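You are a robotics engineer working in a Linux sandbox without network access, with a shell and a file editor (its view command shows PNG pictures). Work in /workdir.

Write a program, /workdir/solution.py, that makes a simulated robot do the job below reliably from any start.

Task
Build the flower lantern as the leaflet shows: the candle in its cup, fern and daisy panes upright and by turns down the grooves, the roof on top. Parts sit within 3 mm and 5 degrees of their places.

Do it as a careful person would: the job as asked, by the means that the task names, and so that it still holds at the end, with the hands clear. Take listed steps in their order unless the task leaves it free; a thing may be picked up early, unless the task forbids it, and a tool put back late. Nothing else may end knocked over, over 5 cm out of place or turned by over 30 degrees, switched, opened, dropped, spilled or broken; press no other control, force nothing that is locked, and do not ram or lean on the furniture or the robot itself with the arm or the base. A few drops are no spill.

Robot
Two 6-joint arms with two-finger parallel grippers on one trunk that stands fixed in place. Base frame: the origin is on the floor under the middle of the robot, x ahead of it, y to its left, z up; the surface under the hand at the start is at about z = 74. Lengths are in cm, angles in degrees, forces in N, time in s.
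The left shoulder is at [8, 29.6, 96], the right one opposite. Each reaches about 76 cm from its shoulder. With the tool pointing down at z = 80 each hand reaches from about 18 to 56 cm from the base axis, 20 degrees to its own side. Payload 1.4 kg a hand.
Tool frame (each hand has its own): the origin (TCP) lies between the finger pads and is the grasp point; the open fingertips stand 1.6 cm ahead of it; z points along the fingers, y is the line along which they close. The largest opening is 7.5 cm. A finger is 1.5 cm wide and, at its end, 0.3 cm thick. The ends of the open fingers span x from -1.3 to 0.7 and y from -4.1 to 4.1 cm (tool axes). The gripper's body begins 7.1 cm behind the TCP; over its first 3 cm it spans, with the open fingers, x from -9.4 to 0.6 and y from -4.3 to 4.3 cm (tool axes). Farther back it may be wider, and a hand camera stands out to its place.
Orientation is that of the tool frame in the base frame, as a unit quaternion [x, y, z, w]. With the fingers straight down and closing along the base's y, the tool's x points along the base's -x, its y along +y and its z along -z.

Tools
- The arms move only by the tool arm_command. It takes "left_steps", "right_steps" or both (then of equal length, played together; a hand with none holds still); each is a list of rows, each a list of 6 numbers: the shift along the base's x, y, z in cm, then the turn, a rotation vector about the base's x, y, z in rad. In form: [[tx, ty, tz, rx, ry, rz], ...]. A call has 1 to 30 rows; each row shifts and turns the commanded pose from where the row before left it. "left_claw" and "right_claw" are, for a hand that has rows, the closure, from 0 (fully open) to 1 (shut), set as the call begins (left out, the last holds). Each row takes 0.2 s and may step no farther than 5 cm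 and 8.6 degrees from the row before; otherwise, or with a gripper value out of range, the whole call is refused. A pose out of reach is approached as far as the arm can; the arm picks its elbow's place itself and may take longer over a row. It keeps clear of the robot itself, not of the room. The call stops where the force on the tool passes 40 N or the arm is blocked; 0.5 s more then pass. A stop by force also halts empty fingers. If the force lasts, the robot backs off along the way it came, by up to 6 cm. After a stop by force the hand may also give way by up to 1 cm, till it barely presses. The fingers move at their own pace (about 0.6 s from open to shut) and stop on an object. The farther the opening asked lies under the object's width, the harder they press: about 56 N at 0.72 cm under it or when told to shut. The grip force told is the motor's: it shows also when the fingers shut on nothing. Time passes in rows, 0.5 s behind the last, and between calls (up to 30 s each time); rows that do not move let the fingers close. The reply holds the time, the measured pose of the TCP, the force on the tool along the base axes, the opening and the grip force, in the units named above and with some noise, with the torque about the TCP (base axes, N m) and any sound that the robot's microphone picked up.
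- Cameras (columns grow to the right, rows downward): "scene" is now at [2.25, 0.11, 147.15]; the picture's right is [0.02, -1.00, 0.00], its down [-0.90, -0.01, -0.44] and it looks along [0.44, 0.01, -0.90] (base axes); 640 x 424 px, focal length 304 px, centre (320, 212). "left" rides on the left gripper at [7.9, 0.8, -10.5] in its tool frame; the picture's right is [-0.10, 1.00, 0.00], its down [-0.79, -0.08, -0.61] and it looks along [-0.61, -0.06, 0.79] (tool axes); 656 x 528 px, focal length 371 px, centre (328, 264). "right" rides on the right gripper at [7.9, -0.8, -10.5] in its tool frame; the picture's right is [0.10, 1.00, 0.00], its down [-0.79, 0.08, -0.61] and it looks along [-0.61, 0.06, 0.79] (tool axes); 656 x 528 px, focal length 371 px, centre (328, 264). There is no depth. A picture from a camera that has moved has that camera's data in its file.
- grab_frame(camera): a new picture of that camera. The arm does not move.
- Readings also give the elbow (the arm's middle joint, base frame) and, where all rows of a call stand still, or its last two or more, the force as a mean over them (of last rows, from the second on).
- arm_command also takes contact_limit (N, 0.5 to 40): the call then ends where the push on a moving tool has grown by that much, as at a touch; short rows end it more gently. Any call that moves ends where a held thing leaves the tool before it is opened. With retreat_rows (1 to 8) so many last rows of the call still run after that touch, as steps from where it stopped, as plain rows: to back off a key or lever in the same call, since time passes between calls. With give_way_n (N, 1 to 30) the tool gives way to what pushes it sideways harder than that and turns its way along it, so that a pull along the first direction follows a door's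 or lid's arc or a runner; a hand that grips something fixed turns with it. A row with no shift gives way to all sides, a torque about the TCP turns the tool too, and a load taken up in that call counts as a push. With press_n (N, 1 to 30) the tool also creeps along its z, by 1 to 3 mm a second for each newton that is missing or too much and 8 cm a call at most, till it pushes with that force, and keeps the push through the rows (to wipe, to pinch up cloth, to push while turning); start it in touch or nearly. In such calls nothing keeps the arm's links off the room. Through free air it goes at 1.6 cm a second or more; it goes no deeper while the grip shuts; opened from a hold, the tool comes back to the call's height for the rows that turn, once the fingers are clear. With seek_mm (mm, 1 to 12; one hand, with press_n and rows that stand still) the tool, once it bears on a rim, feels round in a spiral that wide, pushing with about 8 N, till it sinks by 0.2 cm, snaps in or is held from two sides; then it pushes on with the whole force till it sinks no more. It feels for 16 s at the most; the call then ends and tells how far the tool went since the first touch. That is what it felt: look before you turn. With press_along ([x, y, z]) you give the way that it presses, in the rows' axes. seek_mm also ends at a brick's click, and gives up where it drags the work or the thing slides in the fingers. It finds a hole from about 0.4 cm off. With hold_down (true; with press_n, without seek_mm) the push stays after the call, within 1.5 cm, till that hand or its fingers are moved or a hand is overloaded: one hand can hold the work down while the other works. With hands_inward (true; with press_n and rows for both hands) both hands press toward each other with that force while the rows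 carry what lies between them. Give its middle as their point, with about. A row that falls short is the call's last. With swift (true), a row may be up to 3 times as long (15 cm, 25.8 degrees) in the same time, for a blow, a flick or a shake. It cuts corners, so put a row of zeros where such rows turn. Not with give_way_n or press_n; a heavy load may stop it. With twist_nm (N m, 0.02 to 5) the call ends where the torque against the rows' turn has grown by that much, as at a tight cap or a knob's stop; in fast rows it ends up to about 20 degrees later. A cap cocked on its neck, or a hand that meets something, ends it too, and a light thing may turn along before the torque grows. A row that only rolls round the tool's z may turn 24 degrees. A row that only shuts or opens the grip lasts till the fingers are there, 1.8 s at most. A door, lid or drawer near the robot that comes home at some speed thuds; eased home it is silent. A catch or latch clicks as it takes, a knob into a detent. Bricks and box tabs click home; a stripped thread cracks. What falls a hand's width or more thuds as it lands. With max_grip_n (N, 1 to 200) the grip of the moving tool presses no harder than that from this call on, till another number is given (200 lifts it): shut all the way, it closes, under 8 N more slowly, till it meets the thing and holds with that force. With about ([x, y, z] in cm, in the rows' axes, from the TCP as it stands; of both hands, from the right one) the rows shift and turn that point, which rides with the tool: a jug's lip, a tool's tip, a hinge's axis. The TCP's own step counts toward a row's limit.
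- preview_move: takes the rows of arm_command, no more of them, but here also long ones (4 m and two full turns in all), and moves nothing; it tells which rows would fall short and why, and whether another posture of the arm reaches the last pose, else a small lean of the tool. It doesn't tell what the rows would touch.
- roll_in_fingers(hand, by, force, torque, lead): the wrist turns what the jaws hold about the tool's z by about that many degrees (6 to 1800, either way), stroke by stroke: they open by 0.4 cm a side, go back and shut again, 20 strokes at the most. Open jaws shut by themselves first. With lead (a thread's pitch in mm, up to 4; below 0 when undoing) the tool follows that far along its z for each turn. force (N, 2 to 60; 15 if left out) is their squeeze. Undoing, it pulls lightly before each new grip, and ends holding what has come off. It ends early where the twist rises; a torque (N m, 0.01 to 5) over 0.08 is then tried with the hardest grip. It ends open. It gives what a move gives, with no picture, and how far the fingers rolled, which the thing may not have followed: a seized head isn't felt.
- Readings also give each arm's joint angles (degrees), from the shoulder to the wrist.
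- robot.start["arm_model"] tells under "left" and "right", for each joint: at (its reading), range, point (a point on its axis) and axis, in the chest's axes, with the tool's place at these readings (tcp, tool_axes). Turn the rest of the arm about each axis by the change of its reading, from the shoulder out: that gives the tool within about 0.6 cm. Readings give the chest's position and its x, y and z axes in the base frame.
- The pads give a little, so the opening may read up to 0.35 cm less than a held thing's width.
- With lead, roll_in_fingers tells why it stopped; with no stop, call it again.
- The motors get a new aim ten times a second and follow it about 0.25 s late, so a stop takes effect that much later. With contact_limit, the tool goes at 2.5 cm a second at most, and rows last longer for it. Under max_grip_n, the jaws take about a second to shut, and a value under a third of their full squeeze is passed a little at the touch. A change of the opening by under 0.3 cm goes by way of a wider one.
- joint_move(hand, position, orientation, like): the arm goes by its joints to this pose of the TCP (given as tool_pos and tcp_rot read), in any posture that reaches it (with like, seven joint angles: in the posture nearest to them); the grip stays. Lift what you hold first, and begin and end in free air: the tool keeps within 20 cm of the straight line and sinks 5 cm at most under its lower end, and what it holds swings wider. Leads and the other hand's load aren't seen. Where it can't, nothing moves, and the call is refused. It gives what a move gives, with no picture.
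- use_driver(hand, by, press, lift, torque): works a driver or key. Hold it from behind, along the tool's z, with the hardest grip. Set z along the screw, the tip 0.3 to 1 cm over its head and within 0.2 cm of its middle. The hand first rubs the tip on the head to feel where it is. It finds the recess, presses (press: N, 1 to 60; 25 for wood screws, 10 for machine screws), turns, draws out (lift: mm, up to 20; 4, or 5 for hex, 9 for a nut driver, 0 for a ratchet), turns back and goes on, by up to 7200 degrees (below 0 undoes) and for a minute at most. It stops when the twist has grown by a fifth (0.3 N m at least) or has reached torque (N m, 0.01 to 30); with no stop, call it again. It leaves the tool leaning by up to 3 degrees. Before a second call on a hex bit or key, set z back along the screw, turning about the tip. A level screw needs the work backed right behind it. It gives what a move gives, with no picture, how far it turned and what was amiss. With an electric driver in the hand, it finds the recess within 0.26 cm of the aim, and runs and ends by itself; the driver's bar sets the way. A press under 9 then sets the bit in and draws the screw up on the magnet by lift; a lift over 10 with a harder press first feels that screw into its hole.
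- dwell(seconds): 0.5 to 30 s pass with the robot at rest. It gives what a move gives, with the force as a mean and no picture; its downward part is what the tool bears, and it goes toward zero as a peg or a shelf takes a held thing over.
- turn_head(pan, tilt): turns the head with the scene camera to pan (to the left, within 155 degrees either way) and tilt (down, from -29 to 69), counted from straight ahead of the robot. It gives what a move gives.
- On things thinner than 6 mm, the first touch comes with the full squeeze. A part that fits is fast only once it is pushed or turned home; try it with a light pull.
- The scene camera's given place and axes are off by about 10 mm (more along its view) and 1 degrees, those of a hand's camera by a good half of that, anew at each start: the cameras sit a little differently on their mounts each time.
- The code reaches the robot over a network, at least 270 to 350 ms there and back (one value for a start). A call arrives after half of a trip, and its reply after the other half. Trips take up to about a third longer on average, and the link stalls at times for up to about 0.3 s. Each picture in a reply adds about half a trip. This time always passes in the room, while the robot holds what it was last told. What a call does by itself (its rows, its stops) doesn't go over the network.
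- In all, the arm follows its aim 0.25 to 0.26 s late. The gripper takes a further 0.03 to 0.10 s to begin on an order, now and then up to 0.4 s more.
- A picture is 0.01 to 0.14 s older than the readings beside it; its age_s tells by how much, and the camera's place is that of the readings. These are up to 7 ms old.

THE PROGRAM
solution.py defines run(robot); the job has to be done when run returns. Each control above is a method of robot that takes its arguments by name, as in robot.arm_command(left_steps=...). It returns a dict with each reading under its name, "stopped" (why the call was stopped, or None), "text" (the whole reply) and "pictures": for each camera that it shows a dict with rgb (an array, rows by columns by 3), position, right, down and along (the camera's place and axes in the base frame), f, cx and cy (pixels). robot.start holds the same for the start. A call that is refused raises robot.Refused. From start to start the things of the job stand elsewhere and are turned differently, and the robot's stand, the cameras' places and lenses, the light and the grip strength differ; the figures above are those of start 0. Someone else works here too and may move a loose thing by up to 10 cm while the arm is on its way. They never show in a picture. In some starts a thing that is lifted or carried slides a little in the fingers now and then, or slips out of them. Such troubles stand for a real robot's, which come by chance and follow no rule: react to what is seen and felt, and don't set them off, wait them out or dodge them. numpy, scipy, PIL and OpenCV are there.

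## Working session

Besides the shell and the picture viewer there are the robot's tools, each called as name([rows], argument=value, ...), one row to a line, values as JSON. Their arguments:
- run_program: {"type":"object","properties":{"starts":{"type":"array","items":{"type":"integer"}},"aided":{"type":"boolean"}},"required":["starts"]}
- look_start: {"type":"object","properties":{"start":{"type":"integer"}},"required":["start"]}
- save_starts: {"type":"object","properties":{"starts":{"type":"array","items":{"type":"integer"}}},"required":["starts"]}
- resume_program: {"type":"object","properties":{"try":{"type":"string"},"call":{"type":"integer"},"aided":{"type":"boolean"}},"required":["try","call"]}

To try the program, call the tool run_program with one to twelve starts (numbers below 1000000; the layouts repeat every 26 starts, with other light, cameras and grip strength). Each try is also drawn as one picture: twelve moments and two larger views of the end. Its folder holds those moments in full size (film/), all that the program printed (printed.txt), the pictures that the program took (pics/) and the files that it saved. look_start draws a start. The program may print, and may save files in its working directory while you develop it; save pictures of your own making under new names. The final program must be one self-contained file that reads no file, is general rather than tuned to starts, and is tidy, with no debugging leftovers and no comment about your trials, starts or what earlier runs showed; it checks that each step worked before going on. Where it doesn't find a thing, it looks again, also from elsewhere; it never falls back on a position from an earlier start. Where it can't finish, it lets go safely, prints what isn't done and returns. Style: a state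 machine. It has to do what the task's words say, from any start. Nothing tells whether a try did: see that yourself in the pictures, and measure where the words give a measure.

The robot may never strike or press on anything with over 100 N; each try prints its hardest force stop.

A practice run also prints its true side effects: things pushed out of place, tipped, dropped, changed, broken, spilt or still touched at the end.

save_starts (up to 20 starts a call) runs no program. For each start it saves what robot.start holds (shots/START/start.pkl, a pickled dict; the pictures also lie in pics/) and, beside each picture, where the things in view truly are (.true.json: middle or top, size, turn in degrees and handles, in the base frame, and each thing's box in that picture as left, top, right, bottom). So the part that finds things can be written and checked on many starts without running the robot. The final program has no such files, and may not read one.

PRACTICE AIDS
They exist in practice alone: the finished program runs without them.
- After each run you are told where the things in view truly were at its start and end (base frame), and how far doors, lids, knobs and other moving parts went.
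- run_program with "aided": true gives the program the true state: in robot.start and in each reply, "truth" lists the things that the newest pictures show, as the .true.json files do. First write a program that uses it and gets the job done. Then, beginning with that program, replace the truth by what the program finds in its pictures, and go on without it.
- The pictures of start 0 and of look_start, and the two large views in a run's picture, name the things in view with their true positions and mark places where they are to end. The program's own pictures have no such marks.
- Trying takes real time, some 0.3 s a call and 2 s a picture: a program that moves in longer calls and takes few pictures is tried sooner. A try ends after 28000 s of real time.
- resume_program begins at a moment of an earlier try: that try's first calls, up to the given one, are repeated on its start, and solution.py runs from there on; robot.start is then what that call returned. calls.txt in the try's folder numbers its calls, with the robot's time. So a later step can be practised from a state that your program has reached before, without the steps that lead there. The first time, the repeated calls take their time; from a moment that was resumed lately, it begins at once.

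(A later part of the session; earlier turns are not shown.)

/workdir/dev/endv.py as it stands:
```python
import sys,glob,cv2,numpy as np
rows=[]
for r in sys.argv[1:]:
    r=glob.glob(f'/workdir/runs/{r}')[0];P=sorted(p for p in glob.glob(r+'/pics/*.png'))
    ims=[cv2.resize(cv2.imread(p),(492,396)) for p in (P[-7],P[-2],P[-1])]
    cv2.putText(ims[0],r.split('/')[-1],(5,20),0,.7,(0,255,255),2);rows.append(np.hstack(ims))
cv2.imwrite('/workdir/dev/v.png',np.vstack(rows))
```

View /workdir/dev/v.png

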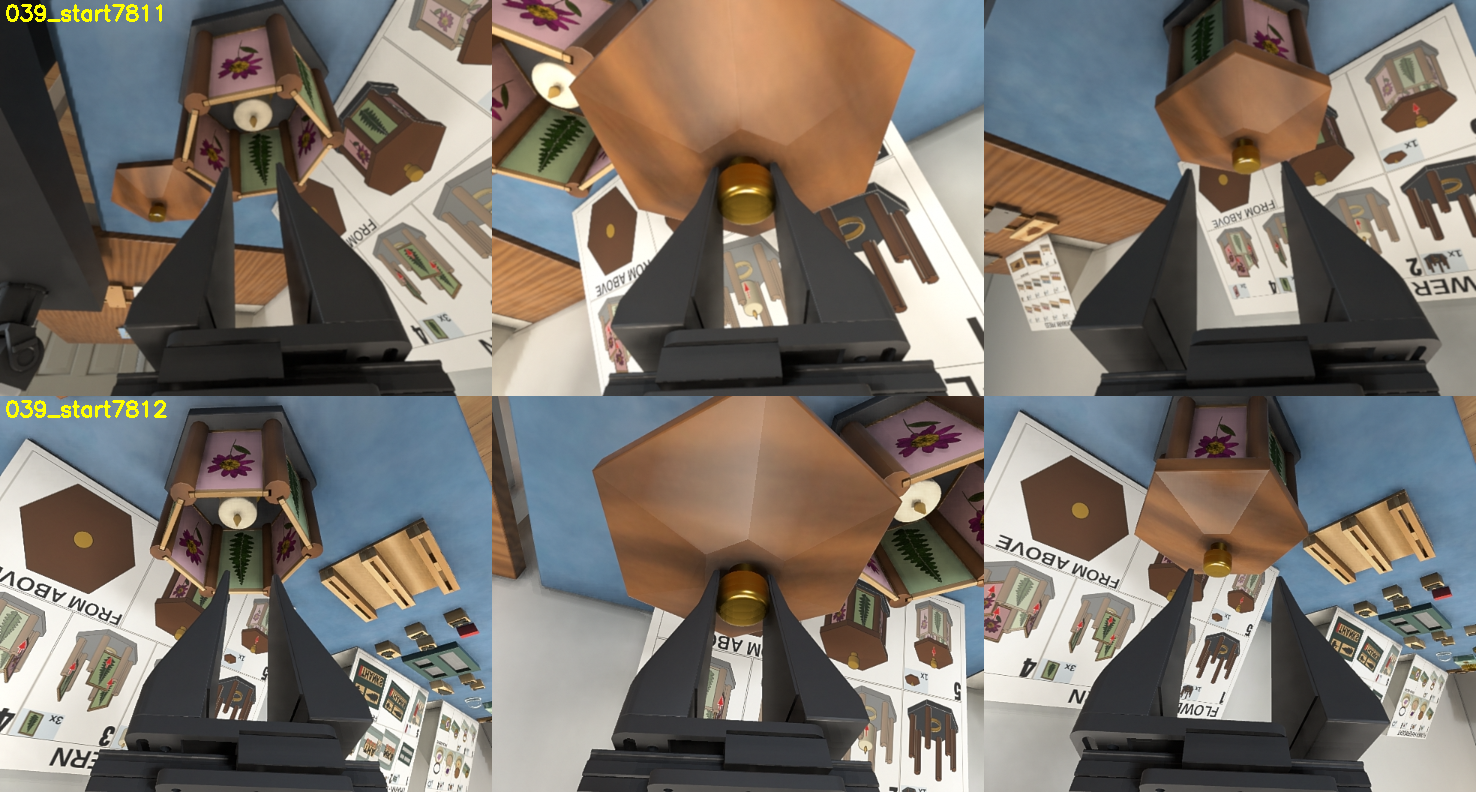

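run_program(starts=[7814,7816,7817,7818,7821,7822])

```text
start 7814: the program ran to its end; ended at 648 s after 275 calls; force stops 0; side effects: none; picture: runs/040_start7814/film.png
truly, at the start (base frame, cm): lantern base middle [35.4, -8.3, 79.6], turned -92.0 degrees; battery candle middle [24.1, -24.2, 77.2], turned 50.0 degrees; fern pane middle [22.7, 13.4, 79.6], turned -82.0 degrees; daisy pane middle [24.0, 5.5, 79.6], turned -82.0 degrees; fern pane middle [30.2, 6.4, 79.6], turned -82.0 degrees; daisy pane middle [29.1, 14.3, 79.6], turned -82.0 degrees; fern pane middle [34.9, 15.1, 79.6], turned -82.0 degrees; daisy pane middle [36.0, 7.2, 79.6], turned -82.0 degrees; lantern roof middle [35.5, -27.5, 76.7], turned -90.0 degrees; pane stand middle [29.5, 10.3, 75.2], turned -82.0 degrees; leaflet middle [54.7, -7.0, 87.3], turned -90.0 degrees; letter a block middle [33.0, 36.0, 75.2], turned -87.0 degrees; daisy block middle [40.6, 40.5, 75.2], turned -88.0 degrees
truly, at the end (base frame, cm): lantern base middle [35.4, -8.3, 79.6], turned -92.0 degrees; battery candle middle [35.3, -8.4, 78.6], turned 14.0 degrees; fern pane middle [29.7, -8.2, 80.4], turned -92.0 degrees; daisy pane middle [32.8, -3.2, 80.4], turned -152.0 degrees; fern pane middle [38.5, -3.5, 80.4], turned -32.0 degrees; daisy pane middle [41.1, -8.6, 80.4], turned -93.0 degrees; lantern roof middle [35.3, -8.4, 87.3], turned -92.0 degrees; letter a block middle [33.0, 36.0, 75.2], turned -87.0 degrees; daisy block middle [40.6, 40.5, 75.2], turned -88.0 degrees; leaflet middle [54.7, 57.0, 87.3], turned -90.0 degrees
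The lantern is built.

start 7816: the program ran to its end; ended at 615 s after 246 calls; force stops 0; side effects: none; picture: runs/040_start7816/film.png
truly, at the start (base frame, cm): lantern base middle [33.9, 2.2, 79.6], turned 100.0 degrees; battery candle middle [24.5, -13.7, 77.2], turned -100.0 degrees; fern pane middle [31.0, 32.1, 79.6], turned -105.0 degrees; daisy pane middle [29.2, 24.3, 79.6], turned -105.0 degrees; fern pane middle [35.1, 22.6, 79.6], turned -105.0 degrees; daisy pane middle [37.3, 30.3, 79.6], turned -105.0 degrees; fern pane middle [43.0, 28.8, 79.6], turned -105.0 degrees; daisy pane middle [40.8, 21.1, 79.6], turned -105.0 degrees; lantern roof middle [40.5, -17.5, 76.7], turned -90.0 degrees; pane stand middle [36.1, 26.5, 75.2], turned -105.0 degrees; letter k block middle [31.0, 46.0, 75.2], turned -85.0 degrees; letter a block middle [38.0, 46.0, 75.2], turned -87.0 degrees; leaflet middle [59.7, 3.0, 87.3], turned -90.0 degrees; locking wedge middle [31.0, 52.5, 75.0], turned -90.0 degrees; letter s block middle [38.5, 52.5, 75.2], turned -95.0 degrees; daisy block middle [45.6, 50.5, 75.2], turned -88.0 degrees
truly, at the end (base frame, cm): lantern base middle [33.9, 2.2, 79.6], turned 100.0 degrees; battery candle middle [34.0, 2.3, 78.6], turned -120.0 degrees; fern pane middle [35.8, 7.6, 80.4], turned 161.0 degrees; daisy pane middle [32.0, -3.1, 80.4], turned 161.0 degrees; fern pane middle [28.3, 1.2, 80.4], turned 101.0 degrees; daisy pane middle [30.2, 6.5, 80.4], turned -139.0 degrees; fern pane middle [37.7, -2.2, 80.4], turned -139.0 degrees; daisy pane middle [39.6, 3.2, 80.4], turned 101.0 degrees; lantern roof middle [33.9, 2.2, 87.3], turned -79.0 degrees; letter k block middle [31.0, 46.0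, 75.2], turned -85.0 degrees; locking wedge middle [31.0, 52.5, 75.0], turned -90.0 degrees; letter a block middle [38.0, 46.0, 75.2], turned -87.0 degrees; letter s block middle [38.5, 52.5, 75.2], turned -95.0 degrees; pane stand middle [35.9, 26.6, 75.2], turned -105.0 degrees; corrugated card middle [19.4, -72.5, 75.4], turned -90.0 degrees; white blotter middle [27.6, -72.5, 75.3], turned -90.0 degrees
The lantern is built.

start 7817: the program ran to its end; ended at 639 s after 274 calls; force stops 0; side effects: none; picture: runs/040_start7817/film.png
truly, at the start (base frame, cm): lantern base middle [37.7, 4.1, 79.6], turned 96.0 degrees; battery candle middle [28.8, -13.4, 77.2], turned -51.0 degrees; fern pane middle [31.0, 30.4, 79.6], turned -79.0 degrees; daisy pane middle [32.8, 22.6, 79.6], turned -79.0 degrees; fern pane middle [38.9, 23.9, 79.6], turned -79.0 degrees; daisy pane middle [37.3, 31.7, 79.6], turned -79.0 degrees; fern pane middle [43.1, 32.9, 79.6], turned -79.0 degrees; daisy pane middle [44.7, 25.0, 79.6], turned -79.0 degrees; lantern roof middle [40.5, -17.5, 76.7], turned -90.0 degrees; pane stand middle [38.0, 27.8, 75.2], turned -79.0 degrees; letter k block middle [31.0, 46.0, 75.2], turned -85.0 degrees; letter a block middle [38.0, 46.0, 75.2], turned -87.0 degrees; leaflet middle [59.2, 4.6, 87.3], turned -91.0 degrees; locking wedge middle [31.0, 52.5, 75.0], turned -90.0 degrees; letter s block middle [38.5, 52.5, 75.2], turned -95.0 degrees; daisy block middle [45.6, 50.5, 75.2], turned -88.0 degrees
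truly, at the end (base frame, cm): lantern base middle [35.2, 4.8, 79.6], turned 85.0 degrees; battery candle middle [35.2, 4.8, 78.6], turned -56.0 degrees; fern pane middle [32.6, 10.0, 80.4], turned 25.0 degrees; daisy pane middle [38.4, 9.5, 80.4], turned -35.0 degrees; fern pane middle [40.8, 4.4, 80.4], turned -95.0 degrees; daisy pane middle [29.4, 5.4, 80.4], turned -95.0 degrees; fern pane middle [31.8, 0.2, 80.4], turned -35.0 degrees; daisy pane middle [37.6, -0.4, 80.4], turned 25.0 degrees; lantern roof middle [35.1, 4.8, 87.3], turned -95.0 degrees; letter k block middle [31.0, 46.0, 75.2], turned -85.0 degrees; locking wedge middle [31.0, 52.5, 75.0], turned -90.0 degrees; letter a block middle [38.0, 46.0, 75.2], turned -87.0 degrees; letter s block middle [38.5, 52.5, 75.2], turned -95.0 degrees; pane stand middle [37.9, 27.8, 75.2], turned -79.0 degrees; corrugated card middle [19.4, -72.5, 75.4], turned -90.0 degrees; daisy block middle [45.6, 50.5, 75.2], turned -88.0 degrees
The roof has slipped out of the fingers.
The roof is not where it was.
The lantern is built.

start 7818: the program ran to its end; ended at 640 s after 251 calls; force stops 0; side effects: none; picture: runs/040_start7818/film.png
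truly, at the start (base frame, cm): lantern base middle [37.4, -4.6, 79.6], turned 5.0 degrees; battery candle middle [27.9, -26.7, 77.2], turned -29.0 degrees; fern pane middle [26.4, 17.2, 79.6], turned -93.0 degrees; daisy pane middle [26.3, 9.2, 79.6], turned -93.0 degrees; fern pane middle [32.5, 8.9, 79.6], turned -93.0 degrees; daisy pane middle [32.8, 16.9, 79.6], turned -93.0 degrees; fern pane middle [38.8, 16.6, 79.6], turned -93.0 degrees; daisy pane middle [38.4, 8.7, 79.6], turned -93.0 degrees; lantern roof middle [39.7, -26.3, 76.7], turned -89.0 degrees; pane stand middle [32.5, 12.9, 75.2], turned -93.0 degrees; letter k block middle [31.0, 36.0, 75.2], turned -85.0 degrees; letter a block middle [38.0, 36.0, 75.2], turned -87.0 degrees; leaflet middle [59.7, -7.0, 87.3], turned -90.0 degrees; locking wedge middle [31.0, 42.5, 75.0], turned -90.0 degrees; letter s block middle [38.5, 42.5, 75.2], turned -95.0 degrees; daisy block middle [45.6, 40.5, 75.2], turned -88.0 degrees
truly, at the end (base frame, cm): lantern base middle [37.4, -4.6, 79.6], turned 5.0 degrees; battery candle middle [37.5, -4.6, 78.6], turned -53.0 degrees; fern pane middle [36.9, 1.0, 80.4], turned 5.0 degrees; daisy pane middle [37.9, -10.4, 80.4], turned -175.0 degrees; fern pane middle [42.7, -7.0, 80.4], turned -115.0 degrees; daisy pane middle [32.2, -2.3, 80.4], turned -115.0 degrees; fern pane middle [32.9, -8.0, 80.4], turned -55.0 degrees; daisy pane middle [42.2, -1.4, 80.4], turned -55.0 degrees; lantern roof middle [37.4, -4.6, 87.3], turned -54.0 degrees; locking wedge middle [31.0, 42.5, 75.0], turned -90.0 degrees; letter k block middle [31.0, 36.0, 75.2], turned -85.0 degrees; letter s block middle [38.5, 42.5, 75.2], turned -95.0 degrees; letter a block middle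 [38.0, 36.0, 75.2], turned -87.0 degrees; type chase middle [40.0, 57.0, 74.7], turned -90.0 degrees; daisy block middle [45.6, 40.5, 75.2], turned -88.0 degrees
The lantern is built.

start 7821: the program ran to its end; ended at 589 s after 247 calls; force stops 0; side effects: none; picture: runs/040_start7821/film.png
truly, at the start (base frame, cm): lantern base middle [35.6, 7.8, 79.6], turned 91.0 degrees; battery candle middle [25.5, -8.6, 77.2], turned -101.0 degrees; fern pane middle [27.7, 29.3, 79.6], turned -72.0 degrees; daisy pane middle [30.4, 21.8, 79.6], turned -72.0 degrees; fern pane middle [36.3, 23.7, 79.6], turned -72.0 degrees; daisy pane middle [33.9, 31.3, 79.6], turned -72.0 degrees; fern pane middle [39.5, 33.1, 79.6], turned -72.0 degrees; daisy pane middle [42.0, 25.5, 79.6], turned -72.0 degrees; lantern roof middle [39.1, -13.7, 76.7], turned -85.0 degrees; pane stand middle [35.0, 27.5, 75.2], turned -72.0 degrees; letter k block middle [31.0, 51.0, 75.2], turned -85.0 degrees; letter a block middle [38.0, 51.0, 75.2], turned -87.0 degrees; leaflet middle [59.7, 8.0, 87.3], turned -90.0 degrees; locking wedge middle [31.0, 57.5, 75.0], turned -90.0 degrees; letter s block middle [38.5, 57.5, 75.2], turned -95.0 degrees; daisy block middle [45.6, 55.5, 75.2], turned -88.0 degrees
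truly, at the end (base frame, cm): lantern base middle [35.6, 7.8, 79.6], turned 91.0 degrees; battery candle middle [35.7, 7.9, 78.6], turned -114.0 degrees; fern pane middle [32.6, 12.7, 80.4], turned 32.0 degrees; daisy pane middle [38.4, 12.8, 80.4], turned -28.0 degrees; fern pane middle [32.9, 2.8, 80.4], turned -29.0 degrees; daisy pane middle [29.9, 7.7, 80.4], turned -88.0 degrees; fern pane middle [41.4, 8.0, 80.4], turned -89.0 degrees; daisy pane middle [38.7, 2.9, 80.4], turned 32.0 degrees; lantern roof middle [35.6, 7.9, 87.3], turned -88.0 degrees; letter k block middle [31.0, 51.0, 75.2], turned -85.0 degrees; locking wedge middle [31.0, 57.5, 75.0], turned -90.0 degrees; letter a block middle [38.0, 51.0, 75.2], turned -87.0 degrees; letter s block middle [38.5, 57.5, 75.2], turned -95.0 degrees; corrugated card middle [19.4, -67.5, 75.4], turned -90.0 degrees; white blotter middle [27.6, -67.5, 75.3], turned -90.0 degrees; pane stand middle [34.8, 27.4, 75.2], turned -72.0 degrees
The lantern is built.

start 7822: the program ran to its end; ended at 631 s after 264 calls; force stops 0; side effects: none; picture: runs/040_start7822/film.png
truly, at the start (base frame, cm): lantern base middle [40.1, -3.5, 79.6], turned -84.0 degrees; battery candle middle [33.7, -23.6, 77.2], turned -4.0 degrees; fern pane middle [28.6, 20.3, 79.6], turned -84.0 degrees; daisy pane middle [29.7, 12.4, 79.6], turned -84.0 degrees; fern pane middle [35.9, 13.0, 79.6], turned -84.0 degrees; daisy pane middle [35.1, 20.9, 79.6], turned -84.0 degrees; fern pane middle [41.0, 21.5, 79.6], turned -84.0 degrees; daisy pane middle [41.8, 13.5, 79.6], turned -84.0 degrees; lantern roof middle [45.5, -22.5, 76.7], turned -90.0 degrees; pane stand middle [35.3, 16.9, 75.2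], turned -84.0 degrees; letter k block middle [36.0, 41.0, 75.2], turned -85.0 degrees; letter a block middle [43.0, 41.0, 75.2], turned -87.0 degrees; leaflet middle [64.7, -2.0, 87.3], turned -90.0 degrees; locking wedge middle [36.0, 47.5, 75.0], turned -90.0 degrees; letter s block middle [43.5, 47.5, 75.2], turned -95.0 degrees; daisy block middle [50.6, 45.5, 75.2], turned -88.0 degrees
truly, at the end (base frame, cm): lantern base middle [40.1, -3.5, 79.6], turned -84.0 degrees; battery candle middle [40.2, -3.4, 78.6], turned 41.0 degrees; fern pane middle [36.8, 1.1, 80.4], turned 37.0 degrees; daisy pane middle [43.5, -8.1, 80.4], turned -144.0 degrees; fern pane middle [45.8, -2.8, 80.4], turned -84.0 degrees; daisy pane middle [34.4, -4.1, 80.4], turned -84.0 degrees; fern pane middle [37.8, -8.8, 80.4], turned -23.0 degrees; daisy pane middle [42.4, 1.7, 80.4], turned -24.0 degrees; lantern roof middle [40.1, -3.6, 87.3], turned -84.0 degrees; locking wedge middle [36.0, 47.5, 75.0], turned -90.0 degrees; letter k block middle [36.0, 41.0, 75.2], turned -85.0 degrees; letter a block middle [43.0, 41.0, 75.2], turned -87.0 degrees; letter s block middle [43.5, 47.5, 75.2], turned -95.0 degrees; type chase middle [45.0, 62.0, 74.7], turned -90.0 degrees; pane stand middle [35.2, 16.9, 75.2], turned -85.0 degrees; corrugated card middle [24.4, -77.5, 75.4], turned -90.0 degrees
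The lantern is built.
```

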